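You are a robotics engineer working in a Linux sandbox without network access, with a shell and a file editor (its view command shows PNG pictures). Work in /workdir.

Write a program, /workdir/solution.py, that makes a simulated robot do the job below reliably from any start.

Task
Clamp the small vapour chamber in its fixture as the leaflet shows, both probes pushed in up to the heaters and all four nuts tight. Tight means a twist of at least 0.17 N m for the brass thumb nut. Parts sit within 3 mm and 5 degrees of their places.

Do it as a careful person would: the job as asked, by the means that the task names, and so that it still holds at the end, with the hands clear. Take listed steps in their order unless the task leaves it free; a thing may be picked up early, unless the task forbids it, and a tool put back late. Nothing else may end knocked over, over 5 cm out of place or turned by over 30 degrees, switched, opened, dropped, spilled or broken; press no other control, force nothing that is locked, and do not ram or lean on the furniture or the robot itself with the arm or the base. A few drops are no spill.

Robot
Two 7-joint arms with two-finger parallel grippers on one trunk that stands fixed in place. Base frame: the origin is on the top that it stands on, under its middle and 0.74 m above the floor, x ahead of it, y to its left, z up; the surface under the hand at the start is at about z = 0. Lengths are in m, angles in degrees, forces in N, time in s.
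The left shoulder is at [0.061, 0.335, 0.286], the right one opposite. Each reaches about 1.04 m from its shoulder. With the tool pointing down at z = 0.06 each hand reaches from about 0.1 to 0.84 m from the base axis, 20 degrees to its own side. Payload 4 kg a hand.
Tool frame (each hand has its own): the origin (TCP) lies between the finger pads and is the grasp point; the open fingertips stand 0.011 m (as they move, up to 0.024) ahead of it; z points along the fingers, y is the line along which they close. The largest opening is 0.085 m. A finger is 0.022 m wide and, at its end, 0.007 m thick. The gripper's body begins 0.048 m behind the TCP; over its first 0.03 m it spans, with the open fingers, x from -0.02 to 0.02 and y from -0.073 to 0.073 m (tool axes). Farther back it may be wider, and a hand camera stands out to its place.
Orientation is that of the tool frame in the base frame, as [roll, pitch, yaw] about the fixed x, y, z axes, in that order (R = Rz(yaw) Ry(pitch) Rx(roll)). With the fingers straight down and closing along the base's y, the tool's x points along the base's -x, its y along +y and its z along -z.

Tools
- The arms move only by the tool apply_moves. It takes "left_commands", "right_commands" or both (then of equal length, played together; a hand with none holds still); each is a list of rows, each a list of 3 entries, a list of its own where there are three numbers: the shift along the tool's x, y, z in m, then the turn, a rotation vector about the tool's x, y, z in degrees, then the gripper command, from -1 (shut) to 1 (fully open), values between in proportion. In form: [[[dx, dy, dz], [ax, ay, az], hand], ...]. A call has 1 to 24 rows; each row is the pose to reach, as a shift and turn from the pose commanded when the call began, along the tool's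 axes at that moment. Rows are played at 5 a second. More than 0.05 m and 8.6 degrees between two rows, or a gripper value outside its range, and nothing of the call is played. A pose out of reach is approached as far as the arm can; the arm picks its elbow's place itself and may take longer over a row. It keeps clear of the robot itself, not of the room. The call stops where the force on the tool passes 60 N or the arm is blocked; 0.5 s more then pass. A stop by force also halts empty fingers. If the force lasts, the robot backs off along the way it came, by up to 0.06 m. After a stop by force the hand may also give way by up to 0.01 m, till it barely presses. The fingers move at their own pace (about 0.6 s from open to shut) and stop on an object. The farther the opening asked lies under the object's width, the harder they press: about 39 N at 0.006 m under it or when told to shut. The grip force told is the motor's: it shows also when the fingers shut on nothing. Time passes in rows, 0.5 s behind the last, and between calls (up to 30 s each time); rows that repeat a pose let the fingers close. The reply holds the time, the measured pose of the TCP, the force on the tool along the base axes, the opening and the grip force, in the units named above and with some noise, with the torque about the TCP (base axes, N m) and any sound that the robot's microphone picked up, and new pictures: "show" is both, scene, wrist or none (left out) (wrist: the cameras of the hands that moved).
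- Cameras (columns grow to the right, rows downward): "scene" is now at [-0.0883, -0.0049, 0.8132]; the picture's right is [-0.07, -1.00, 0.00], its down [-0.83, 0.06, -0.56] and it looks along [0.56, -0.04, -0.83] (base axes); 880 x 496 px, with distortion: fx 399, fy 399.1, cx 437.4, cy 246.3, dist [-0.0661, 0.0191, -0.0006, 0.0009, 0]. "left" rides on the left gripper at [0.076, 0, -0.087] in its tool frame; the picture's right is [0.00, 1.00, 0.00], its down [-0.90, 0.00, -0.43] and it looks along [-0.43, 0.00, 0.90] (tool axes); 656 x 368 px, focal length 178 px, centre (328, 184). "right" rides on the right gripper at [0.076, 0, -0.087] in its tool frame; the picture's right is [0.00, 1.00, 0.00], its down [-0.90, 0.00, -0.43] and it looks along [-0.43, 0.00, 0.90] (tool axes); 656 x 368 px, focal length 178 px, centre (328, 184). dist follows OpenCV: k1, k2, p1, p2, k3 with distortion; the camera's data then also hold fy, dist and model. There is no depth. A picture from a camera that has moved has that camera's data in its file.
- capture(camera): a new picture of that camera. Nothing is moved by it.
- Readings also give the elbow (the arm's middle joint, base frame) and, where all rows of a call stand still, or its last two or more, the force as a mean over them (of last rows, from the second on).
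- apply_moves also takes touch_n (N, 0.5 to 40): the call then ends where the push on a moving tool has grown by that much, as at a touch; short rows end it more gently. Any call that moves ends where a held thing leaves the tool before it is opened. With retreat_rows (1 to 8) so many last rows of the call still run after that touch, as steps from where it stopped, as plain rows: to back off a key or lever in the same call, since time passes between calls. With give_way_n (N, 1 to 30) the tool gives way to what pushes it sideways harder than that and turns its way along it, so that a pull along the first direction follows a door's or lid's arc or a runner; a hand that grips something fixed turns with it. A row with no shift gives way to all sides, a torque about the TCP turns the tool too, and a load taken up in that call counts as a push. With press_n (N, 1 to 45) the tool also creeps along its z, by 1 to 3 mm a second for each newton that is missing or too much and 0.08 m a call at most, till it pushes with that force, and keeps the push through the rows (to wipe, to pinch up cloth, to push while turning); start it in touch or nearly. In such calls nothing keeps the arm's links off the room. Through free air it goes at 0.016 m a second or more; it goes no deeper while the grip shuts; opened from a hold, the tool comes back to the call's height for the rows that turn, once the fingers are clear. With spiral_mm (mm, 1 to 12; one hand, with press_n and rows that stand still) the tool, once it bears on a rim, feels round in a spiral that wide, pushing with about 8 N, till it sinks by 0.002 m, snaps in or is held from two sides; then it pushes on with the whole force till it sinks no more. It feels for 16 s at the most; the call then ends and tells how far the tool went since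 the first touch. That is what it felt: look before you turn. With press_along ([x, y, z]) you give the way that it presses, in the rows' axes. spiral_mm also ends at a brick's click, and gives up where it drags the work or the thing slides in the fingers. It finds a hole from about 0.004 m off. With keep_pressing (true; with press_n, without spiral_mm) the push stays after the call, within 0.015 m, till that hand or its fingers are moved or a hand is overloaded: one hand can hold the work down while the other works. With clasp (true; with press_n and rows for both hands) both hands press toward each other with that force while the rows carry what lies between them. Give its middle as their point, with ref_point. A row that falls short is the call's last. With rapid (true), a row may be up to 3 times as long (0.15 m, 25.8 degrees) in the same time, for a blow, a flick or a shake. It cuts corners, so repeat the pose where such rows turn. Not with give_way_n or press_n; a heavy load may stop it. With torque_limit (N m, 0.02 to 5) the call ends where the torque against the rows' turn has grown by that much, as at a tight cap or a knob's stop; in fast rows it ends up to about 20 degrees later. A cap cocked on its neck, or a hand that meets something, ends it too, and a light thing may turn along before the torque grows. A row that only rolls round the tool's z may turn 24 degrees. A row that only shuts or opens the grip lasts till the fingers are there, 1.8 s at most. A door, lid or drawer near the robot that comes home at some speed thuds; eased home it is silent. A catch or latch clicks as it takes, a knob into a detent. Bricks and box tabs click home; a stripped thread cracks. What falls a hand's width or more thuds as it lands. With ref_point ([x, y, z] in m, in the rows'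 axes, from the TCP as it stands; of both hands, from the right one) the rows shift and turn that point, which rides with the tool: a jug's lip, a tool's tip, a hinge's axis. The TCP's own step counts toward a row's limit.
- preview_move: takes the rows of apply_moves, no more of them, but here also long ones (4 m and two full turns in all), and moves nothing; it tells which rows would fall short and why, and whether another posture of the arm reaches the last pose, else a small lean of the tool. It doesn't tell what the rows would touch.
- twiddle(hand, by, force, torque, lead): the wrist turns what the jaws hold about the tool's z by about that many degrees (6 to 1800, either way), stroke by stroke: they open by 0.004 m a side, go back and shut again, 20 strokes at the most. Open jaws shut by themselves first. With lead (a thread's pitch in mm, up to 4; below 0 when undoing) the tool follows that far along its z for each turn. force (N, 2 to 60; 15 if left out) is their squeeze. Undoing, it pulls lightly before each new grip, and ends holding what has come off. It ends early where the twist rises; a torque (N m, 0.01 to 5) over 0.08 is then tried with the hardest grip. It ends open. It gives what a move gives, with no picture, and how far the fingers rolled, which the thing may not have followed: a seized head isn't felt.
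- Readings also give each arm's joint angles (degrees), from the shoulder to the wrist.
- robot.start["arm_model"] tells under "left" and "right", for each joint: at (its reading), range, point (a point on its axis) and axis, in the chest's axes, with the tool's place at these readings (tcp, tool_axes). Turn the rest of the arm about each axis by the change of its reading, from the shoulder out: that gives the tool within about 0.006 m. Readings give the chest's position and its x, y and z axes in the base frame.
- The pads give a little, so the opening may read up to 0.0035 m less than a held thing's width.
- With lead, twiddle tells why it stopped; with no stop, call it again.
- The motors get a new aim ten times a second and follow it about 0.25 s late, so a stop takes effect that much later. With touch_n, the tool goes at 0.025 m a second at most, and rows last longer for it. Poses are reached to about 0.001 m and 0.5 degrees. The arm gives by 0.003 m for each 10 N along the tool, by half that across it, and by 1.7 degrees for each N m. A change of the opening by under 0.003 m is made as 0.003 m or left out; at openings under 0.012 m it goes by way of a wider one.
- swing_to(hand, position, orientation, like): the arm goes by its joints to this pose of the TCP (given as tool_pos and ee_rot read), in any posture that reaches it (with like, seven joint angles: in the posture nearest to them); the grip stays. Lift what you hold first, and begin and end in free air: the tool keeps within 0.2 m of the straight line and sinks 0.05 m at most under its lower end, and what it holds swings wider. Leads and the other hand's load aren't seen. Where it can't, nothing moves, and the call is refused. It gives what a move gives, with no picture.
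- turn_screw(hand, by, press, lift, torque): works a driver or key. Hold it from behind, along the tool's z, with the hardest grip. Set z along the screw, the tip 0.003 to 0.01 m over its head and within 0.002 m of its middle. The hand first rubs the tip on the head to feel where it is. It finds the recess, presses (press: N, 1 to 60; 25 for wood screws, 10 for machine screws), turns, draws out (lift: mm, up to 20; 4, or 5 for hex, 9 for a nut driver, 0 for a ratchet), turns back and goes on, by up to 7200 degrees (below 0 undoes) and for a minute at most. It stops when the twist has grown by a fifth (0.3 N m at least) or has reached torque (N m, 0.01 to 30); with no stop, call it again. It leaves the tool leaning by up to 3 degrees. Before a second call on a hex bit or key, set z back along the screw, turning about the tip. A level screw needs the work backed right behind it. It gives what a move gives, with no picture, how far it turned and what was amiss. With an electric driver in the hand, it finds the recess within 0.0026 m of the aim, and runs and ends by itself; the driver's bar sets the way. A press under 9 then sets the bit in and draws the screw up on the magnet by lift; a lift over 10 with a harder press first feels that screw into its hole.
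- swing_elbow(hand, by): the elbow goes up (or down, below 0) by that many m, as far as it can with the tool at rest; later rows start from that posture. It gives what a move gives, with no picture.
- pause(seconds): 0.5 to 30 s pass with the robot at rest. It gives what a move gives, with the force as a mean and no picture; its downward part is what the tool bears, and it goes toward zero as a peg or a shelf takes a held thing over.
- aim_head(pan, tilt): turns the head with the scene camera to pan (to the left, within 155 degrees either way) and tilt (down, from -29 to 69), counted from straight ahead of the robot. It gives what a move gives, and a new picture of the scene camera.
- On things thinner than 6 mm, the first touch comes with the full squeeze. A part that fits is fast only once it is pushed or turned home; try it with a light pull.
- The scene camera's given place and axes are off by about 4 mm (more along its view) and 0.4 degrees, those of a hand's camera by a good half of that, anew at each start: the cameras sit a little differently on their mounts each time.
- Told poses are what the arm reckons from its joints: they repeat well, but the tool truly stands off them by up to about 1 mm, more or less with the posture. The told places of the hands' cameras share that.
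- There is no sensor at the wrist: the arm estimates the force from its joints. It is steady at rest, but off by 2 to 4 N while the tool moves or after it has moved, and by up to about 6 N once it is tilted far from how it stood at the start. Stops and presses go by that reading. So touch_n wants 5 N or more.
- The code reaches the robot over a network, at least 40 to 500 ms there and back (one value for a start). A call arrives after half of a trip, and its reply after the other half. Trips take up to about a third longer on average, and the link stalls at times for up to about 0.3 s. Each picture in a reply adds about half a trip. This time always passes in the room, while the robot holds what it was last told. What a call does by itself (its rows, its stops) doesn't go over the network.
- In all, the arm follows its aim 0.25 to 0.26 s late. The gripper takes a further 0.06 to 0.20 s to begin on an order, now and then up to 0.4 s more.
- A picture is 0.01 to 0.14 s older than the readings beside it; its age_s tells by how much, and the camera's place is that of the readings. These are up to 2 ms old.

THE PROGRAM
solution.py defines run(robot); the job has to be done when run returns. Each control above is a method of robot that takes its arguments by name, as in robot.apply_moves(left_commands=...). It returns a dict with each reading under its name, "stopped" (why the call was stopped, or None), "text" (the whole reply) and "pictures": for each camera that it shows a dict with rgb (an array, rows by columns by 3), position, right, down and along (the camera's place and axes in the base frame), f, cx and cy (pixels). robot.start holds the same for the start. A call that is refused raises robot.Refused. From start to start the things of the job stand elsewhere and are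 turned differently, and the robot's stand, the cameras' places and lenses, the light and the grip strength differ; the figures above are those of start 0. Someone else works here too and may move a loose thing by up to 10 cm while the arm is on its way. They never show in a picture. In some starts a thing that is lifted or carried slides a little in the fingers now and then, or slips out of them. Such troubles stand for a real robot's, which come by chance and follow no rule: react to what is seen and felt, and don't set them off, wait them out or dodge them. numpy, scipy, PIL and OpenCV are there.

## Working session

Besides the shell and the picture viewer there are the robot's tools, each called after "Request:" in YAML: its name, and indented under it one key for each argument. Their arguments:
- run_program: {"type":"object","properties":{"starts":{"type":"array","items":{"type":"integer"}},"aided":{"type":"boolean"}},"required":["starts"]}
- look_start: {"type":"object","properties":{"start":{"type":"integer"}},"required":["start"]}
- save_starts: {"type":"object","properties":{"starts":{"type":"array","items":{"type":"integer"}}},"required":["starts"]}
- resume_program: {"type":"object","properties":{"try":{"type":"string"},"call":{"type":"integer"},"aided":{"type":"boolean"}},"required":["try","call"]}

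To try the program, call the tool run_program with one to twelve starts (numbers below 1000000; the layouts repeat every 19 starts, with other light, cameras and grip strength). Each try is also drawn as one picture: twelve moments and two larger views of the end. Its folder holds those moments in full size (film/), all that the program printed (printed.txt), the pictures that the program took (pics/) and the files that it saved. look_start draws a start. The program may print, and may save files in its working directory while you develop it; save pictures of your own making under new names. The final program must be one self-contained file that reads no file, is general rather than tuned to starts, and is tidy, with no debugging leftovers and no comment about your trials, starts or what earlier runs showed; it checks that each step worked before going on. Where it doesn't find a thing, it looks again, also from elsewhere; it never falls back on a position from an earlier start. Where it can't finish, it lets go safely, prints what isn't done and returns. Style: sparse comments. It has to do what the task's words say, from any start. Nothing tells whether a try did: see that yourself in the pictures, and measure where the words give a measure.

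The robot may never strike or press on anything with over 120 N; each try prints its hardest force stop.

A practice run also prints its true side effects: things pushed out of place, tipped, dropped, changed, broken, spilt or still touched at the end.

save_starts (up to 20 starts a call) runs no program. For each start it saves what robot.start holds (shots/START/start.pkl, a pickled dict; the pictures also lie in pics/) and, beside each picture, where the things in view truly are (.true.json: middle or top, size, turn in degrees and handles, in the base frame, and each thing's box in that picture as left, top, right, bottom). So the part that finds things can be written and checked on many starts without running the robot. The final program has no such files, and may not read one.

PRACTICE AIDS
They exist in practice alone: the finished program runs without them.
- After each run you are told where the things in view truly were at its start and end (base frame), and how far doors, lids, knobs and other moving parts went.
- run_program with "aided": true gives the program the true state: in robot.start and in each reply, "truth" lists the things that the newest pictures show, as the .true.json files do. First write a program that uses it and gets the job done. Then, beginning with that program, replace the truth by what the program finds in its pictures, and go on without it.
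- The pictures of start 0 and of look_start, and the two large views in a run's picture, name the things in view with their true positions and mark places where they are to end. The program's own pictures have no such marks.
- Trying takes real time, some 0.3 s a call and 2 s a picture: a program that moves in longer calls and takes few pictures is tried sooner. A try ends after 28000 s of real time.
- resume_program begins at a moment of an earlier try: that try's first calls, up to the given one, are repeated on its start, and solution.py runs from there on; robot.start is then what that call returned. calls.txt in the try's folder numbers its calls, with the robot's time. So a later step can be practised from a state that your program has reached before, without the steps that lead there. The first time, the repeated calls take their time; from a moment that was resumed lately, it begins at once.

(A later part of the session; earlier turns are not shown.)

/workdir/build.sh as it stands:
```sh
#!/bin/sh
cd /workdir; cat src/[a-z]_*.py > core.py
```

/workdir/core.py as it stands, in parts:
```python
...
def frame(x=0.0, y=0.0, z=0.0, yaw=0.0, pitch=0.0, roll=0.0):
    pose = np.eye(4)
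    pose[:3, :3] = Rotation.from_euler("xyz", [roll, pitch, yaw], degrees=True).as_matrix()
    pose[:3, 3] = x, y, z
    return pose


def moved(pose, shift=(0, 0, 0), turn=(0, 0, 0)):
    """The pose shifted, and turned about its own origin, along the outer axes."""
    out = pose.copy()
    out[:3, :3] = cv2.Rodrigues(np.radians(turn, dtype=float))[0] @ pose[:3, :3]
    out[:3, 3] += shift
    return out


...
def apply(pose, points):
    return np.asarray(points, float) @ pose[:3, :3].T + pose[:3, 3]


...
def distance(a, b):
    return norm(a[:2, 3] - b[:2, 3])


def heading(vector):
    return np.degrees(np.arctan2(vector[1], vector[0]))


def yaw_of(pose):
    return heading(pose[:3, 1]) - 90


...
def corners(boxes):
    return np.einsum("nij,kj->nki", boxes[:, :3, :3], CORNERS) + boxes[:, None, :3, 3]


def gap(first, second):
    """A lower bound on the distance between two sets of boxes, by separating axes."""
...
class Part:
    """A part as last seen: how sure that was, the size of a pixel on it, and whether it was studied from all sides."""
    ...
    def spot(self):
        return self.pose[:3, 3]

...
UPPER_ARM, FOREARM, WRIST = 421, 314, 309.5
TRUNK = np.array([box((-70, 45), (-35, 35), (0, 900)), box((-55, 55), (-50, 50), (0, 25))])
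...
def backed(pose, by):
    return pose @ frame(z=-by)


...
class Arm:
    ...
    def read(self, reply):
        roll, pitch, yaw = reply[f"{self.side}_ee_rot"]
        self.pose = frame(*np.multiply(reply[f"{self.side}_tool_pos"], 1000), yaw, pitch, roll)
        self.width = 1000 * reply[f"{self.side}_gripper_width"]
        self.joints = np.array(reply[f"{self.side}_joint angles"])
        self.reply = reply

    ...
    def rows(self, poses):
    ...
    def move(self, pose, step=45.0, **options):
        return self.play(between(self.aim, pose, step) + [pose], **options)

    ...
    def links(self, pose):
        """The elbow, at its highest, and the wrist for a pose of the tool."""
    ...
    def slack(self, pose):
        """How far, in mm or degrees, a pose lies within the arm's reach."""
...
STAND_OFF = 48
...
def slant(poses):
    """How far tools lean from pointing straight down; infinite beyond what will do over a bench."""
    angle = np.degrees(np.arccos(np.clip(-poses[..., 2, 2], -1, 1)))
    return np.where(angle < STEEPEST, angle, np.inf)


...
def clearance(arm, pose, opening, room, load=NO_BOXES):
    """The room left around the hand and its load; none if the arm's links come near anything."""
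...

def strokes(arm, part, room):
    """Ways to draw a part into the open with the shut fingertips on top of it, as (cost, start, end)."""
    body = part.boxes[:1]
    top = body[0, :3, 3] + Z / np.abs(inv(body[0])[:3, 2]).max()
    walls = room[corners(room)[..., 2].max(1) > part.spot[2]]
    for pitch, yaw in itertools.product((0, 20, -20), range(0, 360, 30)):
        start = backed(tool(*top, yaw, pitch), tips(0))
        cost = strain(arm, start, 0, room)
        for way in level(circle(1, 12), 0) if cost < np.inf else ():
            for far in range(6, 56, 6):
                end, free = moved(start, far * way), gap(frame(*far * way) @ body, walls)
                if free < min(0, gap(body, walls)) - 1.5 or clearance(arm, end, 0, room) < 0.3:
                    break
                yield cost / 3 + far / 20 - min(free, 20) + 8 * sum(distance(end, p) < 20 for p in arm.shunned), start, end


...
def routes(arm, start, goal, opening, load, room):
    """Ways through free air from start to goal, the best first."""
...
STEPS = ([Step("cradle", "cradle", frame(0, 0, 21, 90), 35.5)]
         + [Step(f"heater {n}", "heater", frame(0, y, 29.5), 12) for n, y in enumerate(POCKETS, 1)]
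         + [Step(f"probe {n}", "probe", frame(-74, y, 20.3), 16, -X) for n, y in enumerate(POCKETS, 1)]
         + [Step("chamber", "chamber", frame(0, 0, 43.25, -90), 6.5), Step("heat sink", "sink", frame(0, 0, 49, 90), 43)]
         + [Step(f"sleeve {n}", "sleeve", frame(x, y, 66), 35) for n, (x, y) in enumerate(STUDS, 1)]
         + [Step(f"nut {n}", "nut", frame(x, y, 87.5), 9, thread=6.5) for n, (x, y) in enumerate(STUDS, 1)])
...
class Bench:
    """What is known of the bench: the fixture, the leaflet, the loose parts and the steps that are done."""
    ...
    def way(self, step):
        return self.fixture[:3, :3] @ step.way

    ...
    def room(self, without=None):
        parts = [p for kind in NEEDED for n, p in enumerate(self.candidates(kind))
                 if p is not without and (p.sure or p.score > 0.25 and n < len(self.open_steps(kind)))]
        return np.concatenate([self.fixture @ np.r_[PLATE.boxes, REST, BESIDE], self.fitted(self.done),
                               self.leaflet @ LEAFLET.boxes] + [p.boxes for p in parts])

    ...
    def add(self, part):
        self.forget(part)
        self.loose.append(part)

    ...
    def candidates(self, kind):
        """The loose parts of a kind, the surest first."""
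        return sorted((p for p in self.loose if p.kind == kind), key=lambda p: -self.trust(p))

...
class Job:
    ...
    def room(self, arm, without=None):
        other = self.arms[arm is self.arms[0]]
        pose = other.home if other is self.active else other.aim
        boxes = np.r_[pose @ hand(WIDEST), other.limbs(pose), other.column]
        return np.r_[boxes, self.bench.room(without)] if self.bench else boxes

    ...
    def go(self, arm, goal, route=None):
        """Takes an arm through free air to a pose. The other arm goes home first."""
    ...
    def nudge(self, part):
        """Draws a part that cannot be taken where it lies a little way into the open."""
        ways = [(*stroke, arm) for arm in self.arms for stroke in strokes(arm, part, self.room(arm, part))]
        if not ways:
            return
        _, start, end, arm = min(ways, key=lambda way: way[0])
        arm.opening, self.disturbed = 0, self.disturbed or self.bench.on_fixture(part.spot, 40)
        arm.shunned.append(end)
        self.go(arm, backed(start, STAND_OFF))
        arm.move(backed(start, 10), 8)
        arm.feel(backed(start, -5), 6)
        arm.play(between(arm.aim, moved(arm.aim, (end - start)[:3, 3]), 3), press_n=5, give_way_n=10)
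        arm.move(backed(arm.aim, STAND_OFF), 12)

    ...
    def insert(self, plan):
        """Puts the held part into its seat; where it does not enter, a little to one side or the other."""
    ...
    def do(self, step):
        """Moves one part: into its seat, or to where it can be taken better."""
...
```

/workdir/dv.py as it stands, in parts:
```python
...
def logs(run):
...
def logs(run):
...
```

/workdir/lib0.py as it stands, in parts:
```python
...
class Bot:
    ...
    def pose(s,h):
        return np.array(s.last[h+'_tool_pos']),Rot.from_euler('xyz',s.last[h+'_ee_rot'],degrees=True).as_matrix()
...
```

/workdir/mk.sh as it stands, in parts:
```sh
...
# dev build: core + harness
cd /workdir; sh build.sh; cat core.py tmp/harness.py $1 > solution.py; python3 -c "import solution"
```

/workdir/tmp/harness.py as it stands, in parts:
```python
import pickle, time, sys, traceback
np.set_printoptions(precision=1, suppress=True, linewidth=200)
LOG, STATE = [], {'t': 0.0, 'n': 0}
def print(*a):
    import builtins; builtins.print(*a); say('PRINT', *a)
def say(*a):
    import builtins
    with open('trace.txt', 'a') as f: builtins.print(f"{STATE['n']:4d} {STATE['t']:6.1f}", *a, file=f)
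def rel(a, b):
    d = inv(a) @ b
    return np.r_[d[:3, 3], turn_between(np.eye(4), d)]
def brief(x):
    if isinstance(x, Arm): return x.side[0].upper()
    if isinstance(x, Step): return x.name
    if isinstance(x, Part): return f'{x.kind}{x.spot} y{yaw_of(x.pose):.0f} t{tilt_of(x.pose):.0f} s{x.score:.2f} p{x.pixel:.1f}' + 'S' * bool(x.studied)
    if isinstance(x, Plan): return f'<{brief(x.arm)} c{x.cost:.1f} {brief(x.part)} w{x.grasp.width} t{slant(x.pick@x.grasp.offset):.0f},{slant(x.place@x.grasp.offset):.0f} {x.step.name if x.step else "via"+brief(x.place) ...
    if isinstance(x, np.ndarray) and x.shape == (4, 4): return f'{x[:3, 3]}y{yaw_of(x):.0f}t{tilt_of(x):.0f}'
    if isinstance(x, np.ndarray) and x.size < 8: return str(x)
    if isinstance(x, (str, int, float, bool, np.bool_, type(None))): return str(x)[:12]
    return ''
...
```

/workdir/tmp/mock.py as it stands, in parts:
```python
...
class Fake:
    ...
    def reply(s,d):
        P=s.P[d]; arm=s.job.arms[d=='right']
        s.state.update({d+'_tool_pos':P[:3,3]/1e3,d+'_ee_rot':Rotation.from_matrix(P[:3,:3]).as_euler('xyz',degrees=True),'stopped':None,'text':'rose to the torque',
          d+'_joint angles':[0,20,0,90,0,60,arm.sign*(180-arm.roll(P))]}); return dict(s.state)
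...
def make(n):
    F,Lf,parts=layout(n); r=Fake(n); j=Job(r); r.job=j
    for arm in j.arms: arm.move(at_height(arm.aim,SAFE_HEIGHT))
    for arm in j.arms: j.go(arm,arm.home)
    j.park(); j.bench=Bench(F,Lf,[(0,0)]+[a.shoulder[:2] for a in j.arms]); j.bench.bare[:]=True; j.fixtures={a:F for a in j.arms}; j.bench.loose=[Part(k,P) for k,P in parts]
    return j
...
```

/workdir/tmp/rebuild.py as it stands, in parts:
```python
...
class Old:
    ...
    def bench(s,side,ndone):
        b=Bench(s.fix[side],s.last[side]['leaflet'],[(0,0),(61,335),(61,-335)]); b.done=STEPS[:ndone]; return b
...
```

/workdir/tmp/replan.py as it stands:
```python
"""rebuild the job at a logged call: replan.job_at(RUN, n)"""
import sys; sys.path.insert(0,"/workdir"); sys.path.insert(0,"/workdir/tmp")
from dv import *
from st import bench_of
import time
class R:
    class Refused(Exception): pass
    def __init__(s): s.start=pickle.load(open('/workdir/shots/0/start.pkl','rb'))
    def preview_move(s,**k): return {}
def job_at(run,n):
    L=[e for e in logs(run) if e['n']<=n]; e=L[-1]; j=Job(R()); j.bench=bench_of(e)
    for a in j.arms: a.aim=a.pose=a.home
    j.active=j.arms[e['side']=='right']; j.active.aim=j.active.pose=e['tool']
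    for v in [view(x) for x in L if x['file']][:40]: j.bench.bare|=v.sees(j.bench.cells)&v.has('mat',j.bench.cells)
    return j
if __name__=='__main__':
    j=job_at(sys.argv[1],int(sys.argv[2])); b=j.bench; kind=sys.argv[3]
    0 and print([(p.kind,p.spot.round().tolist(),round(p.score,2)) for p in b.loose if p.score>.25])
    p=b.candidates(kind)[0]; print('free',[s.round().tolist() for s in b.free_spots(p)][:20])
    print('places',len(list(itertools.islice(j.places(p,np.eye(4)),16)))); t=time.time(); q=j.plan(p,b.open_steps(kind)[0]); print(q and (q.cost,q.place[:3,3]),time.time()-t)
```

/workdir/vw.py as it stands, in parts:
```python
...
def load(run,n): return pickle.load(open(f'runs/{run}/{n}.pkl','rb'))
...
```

View /workdir/runs/031_start205/film/04_180s.png

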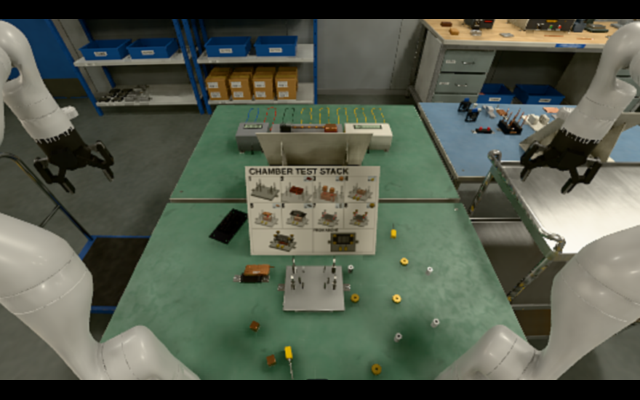

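```bash
cd /workdir && sed -n 80,104p runs/031_start205/calls.txt | cut -c1-260; python - <<'E'
import sys; sys.path.insert(0,'/workdir'); sys.path.insert(0,'/workdir/tmp')
from replan import *
L=logs('031_start205')
for e in L:
    if 80<e['n']<180:
        w=apply(e['tool'],-WRIST*Z); sh=np.array([61,335 if e['side']=='left' else -335,286])
        print(e['n'],e['tag'],e['side'],e['tool'][:3,3],e['tool'][:3,2],'wrist',w-sh,heading(w-sh).round(),norm(w-sh).round(), e['file'][-20:])
E
```

```text
80 145.9 s apply_moves
81 146.0 s capture
82 152.8 s preview_move
83 156.4 s apply_moves
84 157.2 s preview_move
85 162.5 s apply_moves
86 165.7 s apply_moves
87 165.8 s capture
88 171.1 s preview_move
89 171.2 s preview_move
90 171.3 s preview_move
91 171.4 s preview_move
92 171.5 s preview_move
93 171.6 s preview_move
94 174.3 s apply_moves
95 180.2 s swing_to
96 182.6 s preview_move
97 187.2 s apply_moves
98 191.7 s apply_moves
99 196.1 s apply_moves
100 197.1 s apply_moves
101 198.1 s apply_moves
102 198.1 s capture
103 204.3 s preview_move
104 204.3 s preview_move
81 look_at/views_of/locate/search right [ 389.5 -137.2  172. ] [ 0. -0. -1.] wrist [327.19 198.22 195.5 ] 31.0 430.0 5/pics/098_right.png
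87 approach/do/build/work left [-41.4 234.   58.3] [ 0.7   0.06 -0.71] wrist [-320.21 -120.55   -8.68] -159.0 342.0 05/pics/106_left.png
102 approach/do/build/work left [-44.2 238.1  58.5] [ 0.7   0.06 -0.71] wrist [-323.03 -115.77   -8.45] -160.0 343.0 05/pics/124_left.png
115 approach/do/build/work left [-43.9 237.4  61.3] [ 0.7   0.06 -0.71] wrist [-322.35 -115.22   -5.17] -160.0 342.0 05/pics/139_left.png
130 approach/do/build/work left [-43.9 238.1  59. ] [ 0.71  0.06 -0.71] wrist [-323.38 -115.82   -8.6 ] -160.0 344.0 05/pics/156_left.png
144 look_at/views_of/locate/approach right [ 57.3 200.3 110.9] [-0.26  0.22 -0.94] wrist [ 77.77 466.36 115.42] 81.0 487.0 5/pics/172_right.png
147 look_at/views_of/locate/approach right [148.2 141.4 131.6] [ 0.  0. -1.] wrist [ 87.1  475.86 155.1 ] 80.0 508.0 5/pics/175_right.png
150 look_at/views_of/locate/approach right [134.6 156.3 131.3] [ 0.01  0.   -1.  ] wrist [ 72.03 491.3  154.8 ] 82.0 520.0 5/pics/179_right.png
162 approach/do/build/work left [-45.4 236.8  58.5] [ 0.71  0.07 -0.71] wrist [-324.73 -118.46   -9.07] -160.0 346.0 05/pics/193_left.png
175 approach/do/build/work left [-44.4 237.6  60.6] [ 0.71  0.06 -0.71] wrist [-324.12 -114.53   -7.1 ] -161.0 344.0 05/pics/207_left.png
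179 approach/do/build/work left [-53.8 237.4  58.8] [ 0.71  0.05 -0.71] wrist [-333.64 -113.46   -8.91] -161.0 353.0 05/pics/212_left.png
```

```bash
cd /workdir && python - <<'E'
import sys; sys.path.insert(0,'/workdir'); sys.path.insert(0,'/workdir/tmp')
from dv import *
import re
for d in sorted(glob.glob('runs/0[123]*')):
    if not os.path.exists(d+'/log.pkl') or int(d[5:8])<19: continue
    L=pickle.load(open(d+'/log.pkl','rb'))
    seen={}; out=[]; touched=set()
    for e in L:
        if e.get('plan') and 'check_hold' in e['tag']: touched.add(e['plan']['kind'])
        for t in e['truth'] or []:
            n=t['name']; c=np.array(t['centre'])*1e3; k=n.split()[-1]
            if k in ('cradle','chamber','sink') and k not in touched:
                if n in seen and norm(seen[n]-c)>15: out.append((e['n'],k,seen[n].round().tolist()[:2],c.round().tolist()[:2]))
                seen[n]=c
    s=int(d.split('start')[1]); 
    if out: print(d[5:],'layout',s%19,out)
E
```

```text
019_start14 layout 14 [(159, 'chamber', [326.0, 293.0], [331.0, 325.0])]
019_start15 layout 15 [(210, 'chamber', [407.0, 187.0], [404.0, 151.0])]
019_start4 layout 4 [(37, 'cradle', [238.0, 166.0], [205.0, 226.0])]
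021_start8 layout 8 [(311, 'chamber', [442.0, 186.0], [450.0, 168.0])]
031_start204 layout 14 [(37, 'cradle', [178.0, 163.0], [123.0, 192.0])]
031_start205 layout 15 [(37, 'cradle', [55.0, 181.0], [18.0, 228.0]), (40, 'cradle', [18.0, 228.0], [7.0, 241.0])]
031_start209 layout 0 [(955, 'chamber', [683.0, 9.0], [768.0, 24.0])]
```

```bash
cd /workdir && cat tmp/mock.py; python - <<'E'
import json,glob
for s in range(19):
    T={}
    for f in glob.glob(f'shots/{s}/pics/*.true.json')+glob.glob(f'shots/{s+19}/pics/*.true.json')+glob.glob(f'shots/{s+38}/pics/*.true.json'):
        j=json.load(open(f))
        for t in (j if isinstance(j,list) else j.get('things',[])):
            if 'cradle' in t['name']: T[f.split('/')[1]]=[round(x*1e3) for x in t['centre'][:2]]+[round(t['yaw'])]
    print(s,T)
E
```

```text
import sys; sys.path.insert(0,'/workdir')
from dv import *
import core, time
def layout(n):
    f=f'/workdir/tmp/lay{n}.pkl'
    if os.path.exists(f): return pickle.load(open(f,'rb'))
    best=None; parts={}
    for k in (n,n+19,n+38):
        s=pickle.load(open(f'/workdir/shots/{k}/start.pkl','rb')); v=View(s['pictures']['scene'])
        poses,sure=find_fixture(v); L=[find_leaflet(v,p) for p in poses]; i=int(L[1][1]>L[0][1])
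        if best is None or sure>best[0]: best=(sure,poses[i],L[i][0])
        for g in glob.glob(f'/workdir/shots/{k}/pics/*.true.json'):
            t=json.load(open(g)); t=t if isinstance(t,list) else t.get('things',t)
            for kind,P,_ in truths(dict(truth=t)):
                if kind in NEEDED: parts[(kind,tuple(np.round(P[:2,3]/25)))]=(kind,P)
    out=[]
    for kind,P in parts.values():
        if all(distance(P,Q)>15 for _,Q in out): out.append((kind,at_height(P,SHAPES[kind].half[2]) if kind!='chamber' else P))
    r=(best[1],best[2],out); pickle.dump(r,open(f,'wb')); return r
class Fake:
    class Refused(Exception): pass
    def __init__(s,n):
        s.start=pickle.load(open(f'/workdir/shots/{n}/start.pkl','rb')); s.state=dict(s.start); s.t=0; s.n=n; s.job=None; s.path=[]
        s.P={d:Arm(s,d).pose for d in ('left','right')}
    def reply(s,d):
        P=s.P[d]; arm=s.job.arms[d=='right']
        s.state.update({d+'_tool_pos':P[:3,3]/1e3,d+'_ee_rot':Rotation.from_matrix(P[:3,:3]).as_euler('xyz',degrees=True),'stopped':None,'text':'rose to the torque',
          d+'_joint angles':[0,20,0,90,0,60,arm.sign*(180-arm.roll(P))]}); return dict(s.state)
    def apply_moves(s,**k):
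        d='left' if 'left_commands' in k else 'right'; P0=s.P[d]; last=P0
        for sh,tu,g in k[d+'_commands']:
            P=P0@moved(np.eye(4),np.multiply(sh,1e3),tu); assert norm((P-last)[:3,3])<50.01 and norm(turn_between(P,last))<8.6,(norm((P-last)[:3,3]),norm(turn_between(P,last)))
            last=P; s.t+=.2; s.path.append((d,P,s.job.arms[d=='right'].holding))
        s.P[d]=last; s.t+=.7; w=(g+1)*42.5; s.state[d+'_gripper_width']=(w if w>1 and not (hasattr(s,'plan') and abs(w-s.plan.grasp.width+14)<.01) else s.plan.grasp.width)/1e3; return s.reply(d)
    def preview_move(s,**k): return {}
    def twiddle(s,hand,**k): s.state[hand+'_gripper_width']=.033; return s.reply(hand)
    def swing_to(s,hand,position,orientation,like): print('SWING'); s.P[hand]=frame(*np.multiply(position,1e3),*orientation[::-1]); return s.reply(hand)
class Dummy:
    def sees(s,p): return np.ones(len(p),bool)
    def has(s,c,p): return np.ones(len(p),bool)
def look(arm): d=Dummy(); d.tool=arm.pose; return d
Arm.look=look; Bench.note=lambda s,v:list(s.loose); Bench.sits=lambda *a:True; Job.check_hold=lambda *a:None; core.fit=lambda shape,pose,*a,**k:pose; Part.gone=lambda *a:False
def loc(s,kind,spot):
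    print('LOCATE',kind,spot.round()); pl=getattr(s.robot,'plan',None)
    if pl and pl.part.kind==kind and not pl.step and norm(pl.place[:3,3]-spot)<1: s.bench.add(Part(kind,pl.place,.9,studied=True))
    else: s.bench.add(Part(kind,[P for k,P in layout(s.robot.n)[2] if k==kind][0],.9,studied=True))
Job.locate=loc
def push(s,plan,aside=(0,0,0)): plan.arm.move(plan.place@inv(plan.held)); return True
Job.push=push; Job.audit=lambda s:setattr(s,'disturbed',False)
def home(s,plan):
    t=s.robot.t
    if plan.step.kind!='probe' and (s.press(plan.step) or s.robot.t-t>25): print('   PRESS',plan.step.name,round(s.robot.t-t))
    return True
Job.is_home=home
take=Job.take
def t2(s,plan):
    s.robot.plan=plan
    if not plan.step or plan.cost>22 or VERBOSE: print('  ',plan.part.kind,plan.part.spot[:2].round(),plan.arm.side,'cost %.1f'%plan.cost,'tilt',slant(plan.pick@plan.grasp.offset).round(),slant(plan.place@plan.grasp.offset).round(),'w',plan.grasp.width,'to',plan.step.name if plan.step else plan.place[:3,3].round(),'rows',len(plan.route))
    take(s,plan)
Job.take=t2; VERBOSE=0
def make(n):
    F,Lf,parts=layout(n); r=Fake(n); j=Job(r); r.job=j
    for arm in j.arms: arm.move(at_height(arm.aim,SAFE_HEIGHT))
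    for arm in j.arms: j.go(arm,arm.home)
    j.park(); j.bench=Bench(F,Lf,[(0,0)]+[a.shoulder[:2] for a in j.arms]); j.bench.bare[:]=True; j.fixtures={a:F for a in j.arms}; j.bench.loose=[Part(k,P) for k,P in parts]
    return j
if __name__=='__main__':
  for n in map(int,sys.argv[1:]):
    t=time.process_time(); j=make(n); print('layout',n,len(j.bench.loose))
    try:
        for arm in j.arms:
            vs=[]
            for h in (300,220,220): vs.append(j.look_at(arm,apply(j.bench.fixture,-23*X),h,unlike=vs))
        j.build(); print('   audit views',len(j.views_of(apply(j.bench.fixture, (-23, 0, 40)), 200, STUDY_SIGHTS))); j.park()
    except Trouble as e: print('FAILED',e)
    print('   robot',round(j.robot.t),'cpu',round(time.process_time()-t)); pickle.dump((j.robot.path,j.bench.fixture,j.bench.leaflet),open(f'/workdir/tmp/path{n}.pkl','wb'))
0 {'0': [624, 157, -161], '19': [624, 157, -161], '38': [624, 157, -161]}
1 {'1': [729, 73, 151], '20': [729, 73, 151], '39': [729, 73, 151]}
2 {'2': [242, 247, 53], '21': [241, 247, 53], '40': [242, 247, 53]}
3 {'3': [186, 180, -50], '22': [186, 180, -50], '41': [186, 180, -50]}
4 {'4': [238, 166, 37], '23': [238, 166, 37], '42': [238, 166, 37]}
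5 {'5': [130, -27, -60], '24': [130, -27, -60], '43': [130, -27, -60]}
6 {'6': [202, 136, -125], '25': [202, 136, -125], '44': [202, 136, -125]}
7 {'7': [108, -31, -18], '26': [108, -31, -18], '45': [108, -31, -18]}
8 {'8': [193, 173, -132], '27': [193, 173, -132], '46': [193, 173, -132]}
9 {'9': [900, 90, 70], '28': [900, 90, 70], '47': [900, 90, 70]}
10 {'10': [280, 326, 166], '29': [280, 326, 166], '48': [280, 326, 166]}
11 {'11': [247, 201, -150], '30': [247, 201, -150], '49': [247, 201, -150]}
12 {'12': [714, 251, -123], '31': [714, 251, -123], '50': [714, 251, -123]}
13 {'13': [326, -81, -150], '32': [326, -81, -150], '51': [326, -81, -150]}
14 {'14': [178, 163, -177], '33': [178, 163, -177], '52': [178, 163, -177]}
15 {'15': [55, 181, 7], '34': [55, 181, 7], '53': [55, 181, 7]}
16 {'16': [187, 34, 102], '35': [187, 34, 102], '54': [187, 34, 102]}
17 {'17': [133, -54, 81], '36': [133, -54, 81], '55': [133, -54, 81]}
18 {'18': [214, 47, -6], '37': [214, 47, -6], '56': [214, 47, -6]}
```

```bash
cd /workdir
cat > tmp/moved.py <<'E'
"""mock: cradle displaced; moved.py seed count layouts.."""
import sys; sys.path.insert(0,'/workdir'); sys.path.insert(0,'/workdir/tmp')
import mock, io, contextlib as cl
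from mock import *
rng=np.random.default_rng(int(sys.argv[1]))
for n in map(int,sys.argv[3:]):
  for k in range(int(sys.argv[2])):
    j=make(n); b=j.bench; c=b.candidates('cradle')[0]
    while True:
        a=rng.uniform(0,2*np.pi); P=moved(c.pose,rng.uniform(50,100)*np.array([np.cos(a),np.sin(a),0]),rng.uniform(-10,10)*Z)
        if gap(P@c.shape.boxes,np.r_[b.room(c),TRUNK,j.arms[0].column,j.arms[1].column])>8: break
    b.loose.remove(c); b.loose.append(Part('cradle',P))
    def loc(s,kind,spot):
        pl=getattr(s.robot,'plan',None)
        s.bench.add(Part(kind,pl.place if pl and not pl.step else P,.9,studied=True))
    Job.locate=loc; Job.nudge=lambda s,p:print('NUDGE',len([1 for arm in s.arms for _ in strokes(arm,p,s.room(arm,p))]))
    out=io.StringIO(); t=time.process_time()
    with cl.redirect_stdout(out):
        try:
            for _ in range(4):
                if STEPS[0] not in b.done: j.do(STEPS[0])
        except Trouble as e: print('FAILED',e)
    txt=out.getvalue()
    print(n,P[:2,3].round(),round(yaw_of(P)),'OK' if STEPS[0] in b.done else 'FAIL',f'cpu{time.process_time()-t:.0f}',' | '.join(l.strip()[18:] if l.startswith('   cradle') else l.strip() for l in txt.splitlines())[:230],flush=True)
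E
export OMP_NUM_THREADS=1; (timeout 560 python tmp/moved.py 1 10 15 7 3 > tmp/m1.txt 2>&1 &) ; timeout 560 python tmp/moved.py 2 8 5 17 14 9 > tmp/m2.txt 2>&1; sleep 5; cat tmp/m1.txt tmp/m2.txt | cut -c1-200
```

```text
15 [-42. 174.] 0 OK cpu7 SWING | Trying otherwise: the left arm finds no way. | SWING | Trying otherwise: the left arm finds no way. |  right cost 18.4 tilt 30.0 30.0 w 50 to [202. -16.   9.] rows 21
15 [141. 196.] 8 OK cpu1 
15 [  1. 197.] 5 OK cpu2  right cost 14.8 tilt 30.0 30.0 w 50 to [202. -16.   9.] rows 16
15 [ 73. 241.] 12 OK cpu2  left cost 16.8 tilt 30.0 30.0 w 80 to [202. 254.   9.] rows 12
15 [ 45. 238.] 16 OK cpu6 SWING | Trying otherwise: the left arm finds no way. |  left cost 22.9 tilt 45.0 45.0 w 80 to [202. -16.   9.] rows 22
15 [ -1. 175.] 9 OK cpu2  right cost 14.4 tilt 30.0 30.0 w 50 to [202. -16.   9.] rows 15
15 [ 68. 101.] 15 OK cpu2 
15 [129. 200.] 6 OK cpu1 
15 [131. 212.] 14 OK cpu1 
15 [  2. 146.] 14 OK cpu8 SWING | Trying otherwise: the left arm finds no way. | SWING | Trying otherwise: the left arm finds no way. |  right cost 13.9 tilt 30.0 30.0 w 50 to [202. -16.   9.] rows 14
7 [162.  42.] -14 OK cpu1 
7 [122. -89.] -12 OK cpu1 
7 [127.  19.] -11 OK cpu1 
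7 [  91. -121.] -22 OK cpu1 
7 [126.  49.] -12 OK cpu1 
7 [164. -44.] -18 OK cpu1 
7 [164. -75.] -16 OK cpu1 
7 [110.  57.] -24 OK cpu1 
7 [134. -77.] -11 OK cpu1 
7 [143.  28.] -22 OK cpu1 
3 [165. 125.] -52 OK cpu1 
3 [249. 182.] -52 OK cpu1 
3 [250. 230.] -52 OK cpu1 
3 [144. 245.] -56 OK cpu1 
3 [248. 178.] -55 OK cpu1 
3 [242. 208.] -45 OK cpu1 
5 [125.  38.] -54 OK cpu1 
5 [150.  22.] -65 OK cpu1 
5 [ 87. -92.] -67 OK cpu2  right cost 9.9 tilt 8.0 8.0 w 80 to [146. -90.   9.] rows 10
5 [111. -79.] -68 OK cpu1 
5 [166. -93.] -56 OK cpu1 
5 [137. -97.] -66 OK cpu1 
5 [158.  25.] -58 OK cpu1 
5 [169.   6.] -53 OK cpu1 
17 [192. -12.] 81 OK cpu1 
17 [  78. -106.] 90 OK cpu2 .] left cost 11.4 tilt 8.0 8.0 w 80 to [202. 146.   9.] rows 14
17 [ 133. -133.] 83 OK cpu1 
17 [ 104. -126.] 72 OK cpu1 
17 [105.  38.] 87 OK cpu2  left cost 7.3 tilt 0.0 0.0 w 80 to [292. 146.   9.] rows 14
17 [198. -49.] 71 OK cpu1 
17 [ 159. -103.] 72 OK cpu1 
17 [205. -62.] 77 OK cpu1 
14 [244. 184.] -180 OK cpu1 
14 [128. 156.] -184 OK cpu1 
14 [196. 233.] -181 OK cpu1 
14 [129. 121.] -169 OK cpu1 
14 [ 96. 129.] -186 OK cpu1 
14 [207. 230.] -174 OK cpu1 
14 [232. 195.] -175 OK cpu1 
14 [124. 211.] -171 OK cpu1 
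9 [935.  21.] 76 OK cpu3  left cost 19.3 tilt 45.0 45.0 w 80 to [274.  26.   9.] rows 38
9 [818. 145.] 72 OK cpu2  left cost 9.0 tilt 15.0 15.0 w 80 to [517. 108.   9.] rows 18
9 [951.  79.] 78 OK cpu2  left cost 17.5 tilt 45.0 45.0 w 80 to [577. 106.   9.] rows 22
9 [820.  59.] 64 OK cpu3  left cost 12.2 tilt 15.0 15.0 w 80 to [274.  26.   9.] rows 30
9 [839.  71.] 62 OK cpu2  left cost 12.1 tilt 30.0 30.0 w 80 to [577. 106.   9.] rows 18
9 [995.  92.] 73 OK cpu2  left cost 23.1 tilt 45.0 45.0 w 80 to [577. 106.   9.] rows 24
9 [918. 150.] 69 OK cpu2  left cost 15.4 tilt 30.0 30.0 w 80 to [577. 106.   9.] rows 19
9 [923.  39.] 79 OK cpu3  left cost 18.3 tilt 45.0 45.0 w 80 to [274.  26.   9.] rows 37
```

```bash
cd /workdir && python - <<'E'
import sys; sys.path.insert(0,'/workdir'); sys.path.insert(0,'/workdir/tmp')
from replan import *
e=[e for e in logs('031_start205') if e['n']==87][0]
s=f'''
np.set_printoptions(precision=1, suppress=True, linewidth=200)
FIX=np.array({e['fixture'].tolist()}); LEAF=np.array({e['leaflet'].tolist()})
LOOSE={[(k,p.tolist(),float(sc),float(px),bool(st)) for k,p,sc,px,st in e['loose']]}
PLAN=dict(pick=np.array({e['plan']['pick'].tolist()}),place=np.array({e['plan']['place'].tolist()}),held=np.array({e['plan']['held'].tolist()}))
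def run(robot):
    robot.start['arm_model']=dict(left=dict(point=[0,[.0607,.3353,0]]),right=dict(point=[0,[.0607,-.3353,0]]))
    j=Job(robot); arm=j.arms[0]; j.active=arm
    j.bench=b=Bench(FIX,LEAF,[(0,0),(61,335),(61,-335)]); b.loose=[Part(k,np.array(p),*r) for k,p,*r in LOOSE]
    part=b.candidates('cradle')[0]; held=PLAN['held']; goal=PLAN['pick']@inv(held)
    print(arm.joints,arm.reply['left_elbow'],arm.links(arm.pose),arm.pose[:3,3],goal[:3,3],part.spot)
    hover=moved(PLAN['place']@inv(held),10*Z)
    found=routes(arm,moved(goal,10*Z),hover,50,held@part.shape.boxes,j.room(arm,part))
    for k,poses in enumerate(itertools.islice(found,30)):
        some = poses[::-max(1, -(-len(poses) // 24))][::-1]
        r=robot.preview_move(**arm.rows(some))
        print(k,len(poses),[p[:3,3].round().astype(int).tolist()+[round(yaw_of(p))] for p in some[::3]],r['text'][:110].replace(chr(10),' '))
'''
open('solution.py','w').write(open('core.py').read()+s)
E
```

```text
(no output)
```

Request:
resume_program:
  try: "031_start205"
  call: 86
  aided: true

```text
start 205: the program ran to its end; ended at 166 s after 0 calls; force stops 0; side effects: none; picture: runs/032_start205/film.png
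truly, at the start (base frame, m): heater cradle middle [0.055, 0.181, 0.009], turned 7.0 degrees; copper heater middle [0.136, 0.119, 0.012], turned 111.0 degrees; thermocouple probe middle [0.132, 0.07, 0.008], turned 103.0 degrees; copper heater middle [0.225, 0.175, 0.012], turned 67.0 degrees; thermocouple probe middle [0.578, -0.278, 0.008], turned -101.0 degrees; small vapour chamber middle [0.407, 0.187, 0.01], turned -89.0 degrees; flanged heat sink middle [0.594, 0.322, 0.016], turned 157.0 degrees; spacer sleeve middle [0.398, -0.359, 0.013], turned 84.0 degrees; spacer sleeve middle [0.193, -0.219, 0.013], turned -114.0 degrees; spacer sleeve middle [0.407, -0.107, 0.013], turned -52.0 degrees; spacer sleeve middle [0.231, -0.333, 0.013], turned -69.0 degrees; brass thumb nut middle [0.115, -0.15, 0.009], turned 36.0 degrees; brass thumb nut middle [0.435, -0.287, 0.009], turned 60.0 degrees; brass thumb nut middle [0.309, -0.113, 0.009], turned 2.0 degrees; brass thumb nut middle [0.305, -0.237, 0.009], turned -134.0 degrees; test stack leaflet middle [0.564, 0.015, 0.133], turned -90.0 degrees
truly, at the end (base frame, m): copper heater middle [0.136, 0.119, 0.012], turned 111.0 degrees; thermocouple probe middle [0.132, 0.07, 0.008], turned 103.0 degrees; copper heater middle [0.225, 0.175, 0.012], turned 67.0 degrees; thermocouple probe middle [0.578, -0.278, 0.008], turned -101.0 degrees; small vapour chamber middle [0.407, 0.187, 0.01], turned -89.0 degrees; flanged heat sink middle [0.594, 0.322, 0.016], turned 157.0 degrees; spacer sleeve middle [0.398, -0.359, 0.013], turned 84.0 degrees; spacer sleeve middle [0.193, -0.219, 0.013], turned -114.0 degrees; spacer sleeve middle [0.407, -0.107, 0.013], turned -52.0 degrees; spacer sleeve middle [0.231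, -0.333, 0.013], turned -69.0 degrees; brass thumb nut middle [0.115, -0.15, 0.009], turned 36.0 degrees; brass thumb nut middle [0.435, -0.287, 0.009], turned 60.0 degrees; brass thumb nut middle [0.309, -0.113, 0.009], turned 2.0 degrees; brass thumb nut middle [0.305, -0.237, 0.009], turned -134.0 degrees
[-170.7   51.1   41.6  128.4  -15.1   54.1   41.2] [-0.2668, 0.3759, 0.547] (array([-214.4,  231.3,  587.5]), array([-259.4,  214.2,  277.2])) [-41.4 233.8  58.4] [ -7.7 236.5  24.6] [  9.9 238.1   9. ]
```

```bash
cd /workdir && python - <<'E'
import sys; sys.path.insert(0,'/workdir/tmp'); from sub import sub
sub('C',"slack = min(span - 255, 726 - span, 3 * (113 - bend), lean - 55)","slack = min(span - 255, 726 - span, 3 * (113 - bend), lean - 55, 3 * (166 - abs(heading(outward))))")
E
sh build.sh
cat > tmp/moved1.py <<'E'
"""mock: cradle at given places; moved1.py layout x,y,yaw ..."""
import sys; sys.path.insert(0,'/workdir'); sys.path.insert(0,'/workdir/tmp')
import mock, io, contextlib as cl
from mock import *
n=int(sys.argv[1])
for a in sys.argv[2:]:
    x,y,yaw=map(float,a.split(','))
    j=make(n); b=j.bench; c=b.candidates('cradle')[0]; P=frame(x,y,9,yaw)
    b.loose.remove(c); b.loose.append(Part('cradle',P))
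    if gap(P@c.shape.boxes,np.r_[TRUNK,j.arms[0].column,j.arms[1].column])<3: continue
    def loc(s,kind,spot):
        pl=getattr(s.robot,'plan',None)
        s.bench.add(Part(kind,pl.place if pl and not pl.step else P,.9,studied=True))
    Job.locate=loc; Job.nudge=lambda s,p:print('NUDGE',len([1 for arm in s.arms for _ in strokes(arm,p,s.room(arm,p))]))
    out=io.StringIO(); t=time.process_time()
    with cl.redirect_stdout(out):
        try:
            for _ in range(4):
                if STEPS[0] not in b.done: j.do(STEPS[0])
        except Trouble as e: print('FAILED',e)
    txt=out.getvalue()
    print(n,P[:2,3].round(),round(yaw_of(P)),'OK' if STEPS[0] in b.done else 'FAIL',f'cpu{time.process_time()-t:.0f}',' | '.join(l.strip() for l in txt.splitlines()).replace('Trying otherwise: the ','').replace(' arm finds no way.',' no way')[:330],flush=True)
E
export OMP_NUM_THREADS=1; timeout 560 python tmp/moved1.py 15 7,242,5 45,238,16 -20,220,5 20,250,0 -10,260,10 -40,200,7 20,225,7 55,250,7 100,255,7
```

```text
15 [  7. 242.] 5 FAIL cpu42 SWING | left no way | SWING | left no way | SWING | left no way | SWING | left no way | SWING | left no way | SWING | left no way | SWING | left no way | SWING | left no way | NUDGE 0 | FAILED no cradle can be taken
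15 [ 45. 238.] 16 OK cpu7 SWING | left no way | cradle [ 45. 238.] left cost 23.8 tilt 45.0 45.0 w 80 to [202. -16.   9.] rows 22
15 [-20. 220.] 5 FAIL cpu44 SWING | left no way | SWING | left no way | SWING | left no way | SWING | left no way | SWING | right no way | SWING | right no way | SWING | left no way | SWING | left no way | SWING | right no way | SWING | left no way | FAILED no cradle can be takenTraceback (most recent call last):
  File "/workdir/tmp/moved1.py", line 19, in <module>
    if STEPS[0] not in b.done: j.do(STEPS[0])
                               ~~~~^^^^^^^^^^
  File "/workdir/core.py", line 2036, in do
    plan = self.approach(step)
  File "/workdir/core.py", line 1819, in approach
    parts = bench.strays()[:1] or self.search(step.kind, last)
                                  ~~~~~~~~~~~^^^^^^^^^^^^^^^^^
  File "/workdir/core.py", line 1711, in search
    look(*where)
    ~~~~^^^^^^^^
  File "/workdir/core.py", line 1699, in <lambda>
    looks += [(lambda *aim: bench.note(self.scene(*aim)), *aim) for aim in ((0, 60), (-35, 62), (35, 62), (0, 45))]
                                       ~~~~~~~~~~^^^^^^
  File "/workdir/core.py", line 1596, in scene
    reply = self.robot.capture(camera="scene") if pan is None else self.robot.aim_head(pan=pan, tilt=tilt)
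                                                                   ^^^^^^^^^^^^^^^^^^^
AttributeError: 'Fake' object has no attribute 'aim_head'
```

```bash
cd /workdir && python - <<'E'
import sys; sys.path.insert(0,'/workdir/tmp'); from sub import sub
sub('C',"lean - 55, 3 * (166 - abs(heading(outward))))","lean - 55, 3 * (140 - abs(self.sign * heading(outward) - 25)))")
E
sh build.sh
cat > tmp/moved1.py <<'E'
"""mock: cradle at given places; moved1.py layout x,y,yaw ..."""
import sys; sys.path.insert(0,'/workdir'); sys.path.insert(0,'/workdir/tmp')
import mock, io, contextlib as cl
from mock import *
n=int(sys.argv[1])
real_nudge=Job.nudge
for a in sys.argv[2:]:
    x,y,yaw=map(float,a.split(','))
    j=make(n); b=j.bench; c=b.candidates('cradle')[0]; P=frame(x,y,9,yaw); S=dict(P=P)
    b.loose.remove(c); b.loose.append(Part('cradle',P))
    if gap(P@c.shape.boxes,np.r_[TRUNK,j.arms[0].column,j.arms[1].column])<3: continue
    def loc(s,kind,spot):
        pl=getattr(s.robot,'plan',None)
        s.bench.duds=[]; s.bench.add(Part(kind,pl.place if pl and not pl.step else S['P'],.9,studied=True))
    def nudge(s,p):
        ways=[(*st,arm) for arm in s.arms for st in strokes(arm,p,s.room(arm,p))]
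        if not ways: return print('NUDGE none')
        _,a,e,arm=min(ways,key=lambda w:w[0]); print('NUDGE',arm.side,slant(a).round(),a[:3,2].round(1),(e-a)[:2,3].round())
        arm.opening=0; arm.shunned.append(e); s.go(arm,backed(a,STAND_OFF)); arm.move(backed(e,STAND_OFF)); S['P']=moved(S['P'],(e-a)[:3,3])
    Job.locate=loc; Job.nudge=nudge
    j.robot.plan=None; del j.robot.plan
    Fake.plan=property(lambda s:s.__dict__.get('_p') or type('P',(),dict(grasp=type('G',(),dict(width=0)),step=1))(),lambda s,v:s.__dict__.__setitem__('_p',v))
    out=io.StringIO(); t=time.process_time()
    with cl.redirect_stdout(out):
        for _ in range(4):
            try:
                if STEPS[0] not in b.done: j.do(STEPS[0])
            except Trouble as e: print('FAILED',e)
    txt=out.getvalue()
    print(n,P[:2,3].round(),round(yaw_of(P)),'OK' if STEPS[0] in b.done else 'FAIL',f'cpu{time.process_time()-t:.0f}',' | '.join(l.strip() for l in txt.splitlines()).replace('Trying otherwise: the ','').replace(' arm finds no way.',' no way')[:400],flush=True)
E
export OMP_NUM_THREADS=1; timeout 560 python tmp/moved1.py 15 7,242,5 45,238,16 -20,220,5 20,250,0 -10,260,10 -40,200,7 20,225,7 55,250,7 100,255,7
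```

```text
15 [  7. 242.] 5 FAIL cpu27 NUDGE none | NUDGE none | NUDGE none | NUDGE none | NUDGE none | NUDGE none | NUDGE none | NUDGE none | NUDGE none | FAILED no cradle can be taken | NUDGE none | NUDGE none | NUDGE none | NUDGE none | NUDGE none | NUDGE none | NUDGE none | NUDGE none | NUDGE none | NUDGE none | FAILED no cradle can be taken | NUDGE none | NUDGE none | NUDGE none | NUDGE none | NUDGE none | NUDGE none | NUDGE none Traceback (most recent call last):
  File "/workdir/tmp/moved1.py", line 21, in <module>
    j.robot.plan=None; del j.robot.plan
                           ^^^^^^^^^^^^
AttributeError: property '<lambda>' of 'Fake' object has no deleter
```

```bash
cd /workdir && python - <<'E'
import sys; sys.path.insert(0,'/workdir/tmp'); from sub import sub
sub('P',"""    walls = room[corners(room)[..., 2].max(1) > part.spot[2]]
    for pitch, yaw in itertools.product((0, 20, -20), range(0, 360, 30)):""","""    walls = np.r_[room[corners(room)[..., 2].max(1) > part.spot[2]], TRUNK, arm.column]
    enough = 80 if part.on_mat else 20
    for pitch, yaw in itertools.product((0, 20, -20, 38, -38), range(0, 360, 30)):""")
sub('P',"clearance(arm, end, 0, room) < 0.3:","min(clearance(arm, end, 0, room), arm.slack(end) + 10) < 0.3:")
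sub('P',"min(free, 20)","min(free, enough)")
E
sh build.sh; sed -i 's/    j.robot.plan=None; del j.robot.plan//' tmp/moved1.py
export OMP_NUM_THREADS=1; timeout 560 python tmp/moved1.py 15 7,242,5 45,238,16 -20,220,5 20,250,0 -10,260,10 -40,200,7 20,225,7 55,250,7 100,255,7
```

```text
15 [  7. 242.] 5 OK cpu10 NUDGE left 38.0 [-0.3  0.5 -0.8] [ -9. -16.] | NUDGE right 38.0 [-0.5  0.3 -0.8] [6. 0.] | NUDGE left 38.0 [-0.3  0.5 -0.8] [18.  0.] | NUDGE right 38.0 [-0.5  0.3 -0.8] [6. 0.] | NUDGE right 38.0 [-0.3  0.5 -0.8] [ -9. -16.] | cradle [ 19. 211.] right cost 20.9 tilt 30.0 30.0 w 50 to [202. -16.   9.] rows 16
15 [ 45. 238.] 16 OK cpu3 cradle [ 45. 238.] left cost 22.8 tilt 45.0 45.0 w 80 to [202. -16.   9.] rows 22
15 [-20. 220.] 5 OK cpu16 NUDGE right 38.0 [-0.5  0.3 -0.8] [6. 0.] | NUDGE right 38.0 [-0.5  0.3 -0.8] [24.  0.] | SWING | NUDGE left 38.0 [-0.3  0.5 -0.8] [6. 0.] | NUDGE left 38.0 [-0.3  0.5 -0.8] [24.  0.] | SWING | NUDGE right 38.0 [-0.3  0.5 -0.8] [6. 0.] | NUDGE left 38.0 [-0.5  0.3 -0.8] [12.  0.] | SWING | cradle [ 58. 220.] left cost 34.1 tilt 60.0 60.0 w 50 to [262. 254.   9.] rows 15
15 [ 20. 250.] 0 FAIL cpu30 NUDGE left 38.0 [-0.3  0.5 -0.8] [ -0. -18.] | NUDGE right 38.0 [-0.5  0.3 -0.8] [-5. -3.] | NUDGE left 38.0 [-0.3  0.5 -0.8] [-18.   0.] | NUDGE right 38.0 [-0.5  0.3 -0.8] [-6.  0.] | NUDGE right 38.0 [-0.5  0.3 -0.8] [-24.   0.] | NUDGE right 38.0 [-0.5  0.3 -0.8] [-24.   0.] | SWING | NUDGE none | NUDGE none | NUDGE none | FAILED no cradle can be taken | NUDGE none | NUDGE none | NUDGE none | 
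15 [-40. 200.] 7 OK cpu2 cradle [-40. 200.] right cost 19.3 tilt 45.0 45.0 w 50 to [202. -16.   9.] rows 17
15 [ 20. 225.] 7 OK cpu13 NUDGE left 38.0 [-0.3  0.5 -0.8] [6. 0.] | NUDGE right 38.0 [-0.5  0.3 -0.8] [6. 0.] | NUDGE left 38.0 [-0.3  0.5 -0.8] [18.  0.] | NUDGE right 38.0 [-0.5  0.3 -0.8] [6. 0.] | NUDGE left 38.0 [-0.5  0.3 -0.8] [12.  0.] | SWING | cradle [ 68. 225.] left cost 30.4 tilt 60.0 60.0 w 50 to [262. 254.   9.] rows 11
15 [ 55. 250.] 7 OK cpu8 NUDGE left 38.0 [-0.3  0.5 -0.8] [ -0. -24.] | NUDGE right 20.0 [-0.3  0.2 -0.9] [6. 0.] | NUDGE left 38.0 [-0.5  0.3 -0.8] [12.  0.] | SWING | cradle [ 73. 226.] left cost 31.1 tilt 60.0 60.0 w 50 to [262. 284.   9.] rows 11
15 [100. 255.] 7 OK cpu3 cradle [100. 255.] left cost 18.0 tilt 30.0 30.0 w 80 to [202. 254.   9.] rows 12
```

```bash
cd /workdir && python - <<'E'
import sys; sys.path.insert(0,'/workdir/tmp'); from sub import sub
sub('P',"""    walls = np.r_[room[corners(room)[..., 2].max(1) > part.spot[2]], TRUNK, arm.column]
    enough = 80 if part.on_mat else 20
""","""    walls = np.r_[room[corners(room)[..., 2].max(1) > part.spot[2]], TRUNK, arm.column]
""")
sub('P',"def strokes(arm, part, room):","def strokes(arm, part, room, pull):")
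sub('P',"""with the shut fingertips on top of it, as (cost, start, end).""","""with the shut fingertips on top of it, best along the pull, as (cost, start, end).""")
sub('P',"""                yield cost / 3 + far / 20 - min(free, enough) + 8 * sum(distance(end, p) < 20 for p in arm.shunned), start, end""",
"""                gain = min(free, 20) + far * (way @ pull - 0.05)
                yield cost / 3 - gain + 8 * sum(distance(end, p) < 20 for p in arm.shunned), start, end""")
sub('J',"""        ways = [(*stroke, arm) for arm in self.arms for stroke in strokes(arm, part, self.room(arm, part))]
""","""        inward = self.bench.fixture[:3, 3] - part.spot
        pull = inward / norm(inward) * (norm(inward) > 300)
        ways = [(*stroke, arm) for arm in self.arms for stroke in strokes(arm, part, self.room(arm, part), pull)]
""")
E
sh build.sh; sed -i 's/strokes(arm,p,s.room(arm,p))/strokes(arm,p,s.room(arm,p),(s.bench.fixture[:3,3]-p.spot)\/norm(s.bench.fixture[:3,3]-p.spot))/' tmp/moved1.py
export OMP_NUM_THREADS=1; timeout 560 python tmp/moved1.py 15 7,242,5 -20,220,5 20,250,0 -10,260,10  20,225,7 55,250,7 -25,235,7 30,240,-5
```

```text
15 [  7. 242.] 5 OK cpu4 NUDGE left 38.0 [-0.3  0.5 -0.8] [ 47. -27.] | cradle [ 54. 215.] right cost 14.9 tilt 15.0 15.0 w 50 to [202. -16.   9.] rows 17
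15 [-20. 220.] 5 OK cpu4 NUDGE right 38.0 [-0.5  0.3 -0.8] [ 47. -27.] | cradle [ 27. 193.] right cost 15.2 tilt 30.0 30.0 w 50 to [202. -16.   9.] rows 16
15 [ 20. 250.] 0 OK cpu4 NUDGE left 38.0 [-0.3  0.5 -0.8] [ 47. -27.] | cradle [ 67. 223.] right cost 17.7 tilt 15.0 15.0 w 50 to [202. -16.   9.] rows 14
15 [ 20. 225.] 7 OK cpu3 NUDGE left 38.0 [-0.3  0.5 -0.8] [ 47. -27.]
15 [ 55. 250.] 7 OK cpu4 NUDGE left 38.0 [-0.3  0.5 -0.8] [ 47. -27.] | cradle [102. 223.] right cost 17.7 tilt 30.0 30.0 w 80 to [202. -16.   9.] rows 14
15 [-25. 235.] 7 OK cpu4 NUDGE right 38.0 [-0.5  0.3 -0.8] [ 47. -27.] | cradle [ 22. 208.] right cost 16.9 tilt 30.0 30.0 w 50 to [202. -16.   9.] rows 16
15 [ 30. 240.] -5 OK cpu3 NUDGE left 38.0 [-0.3  0.5 -0.8] [ 47. -27.]
```

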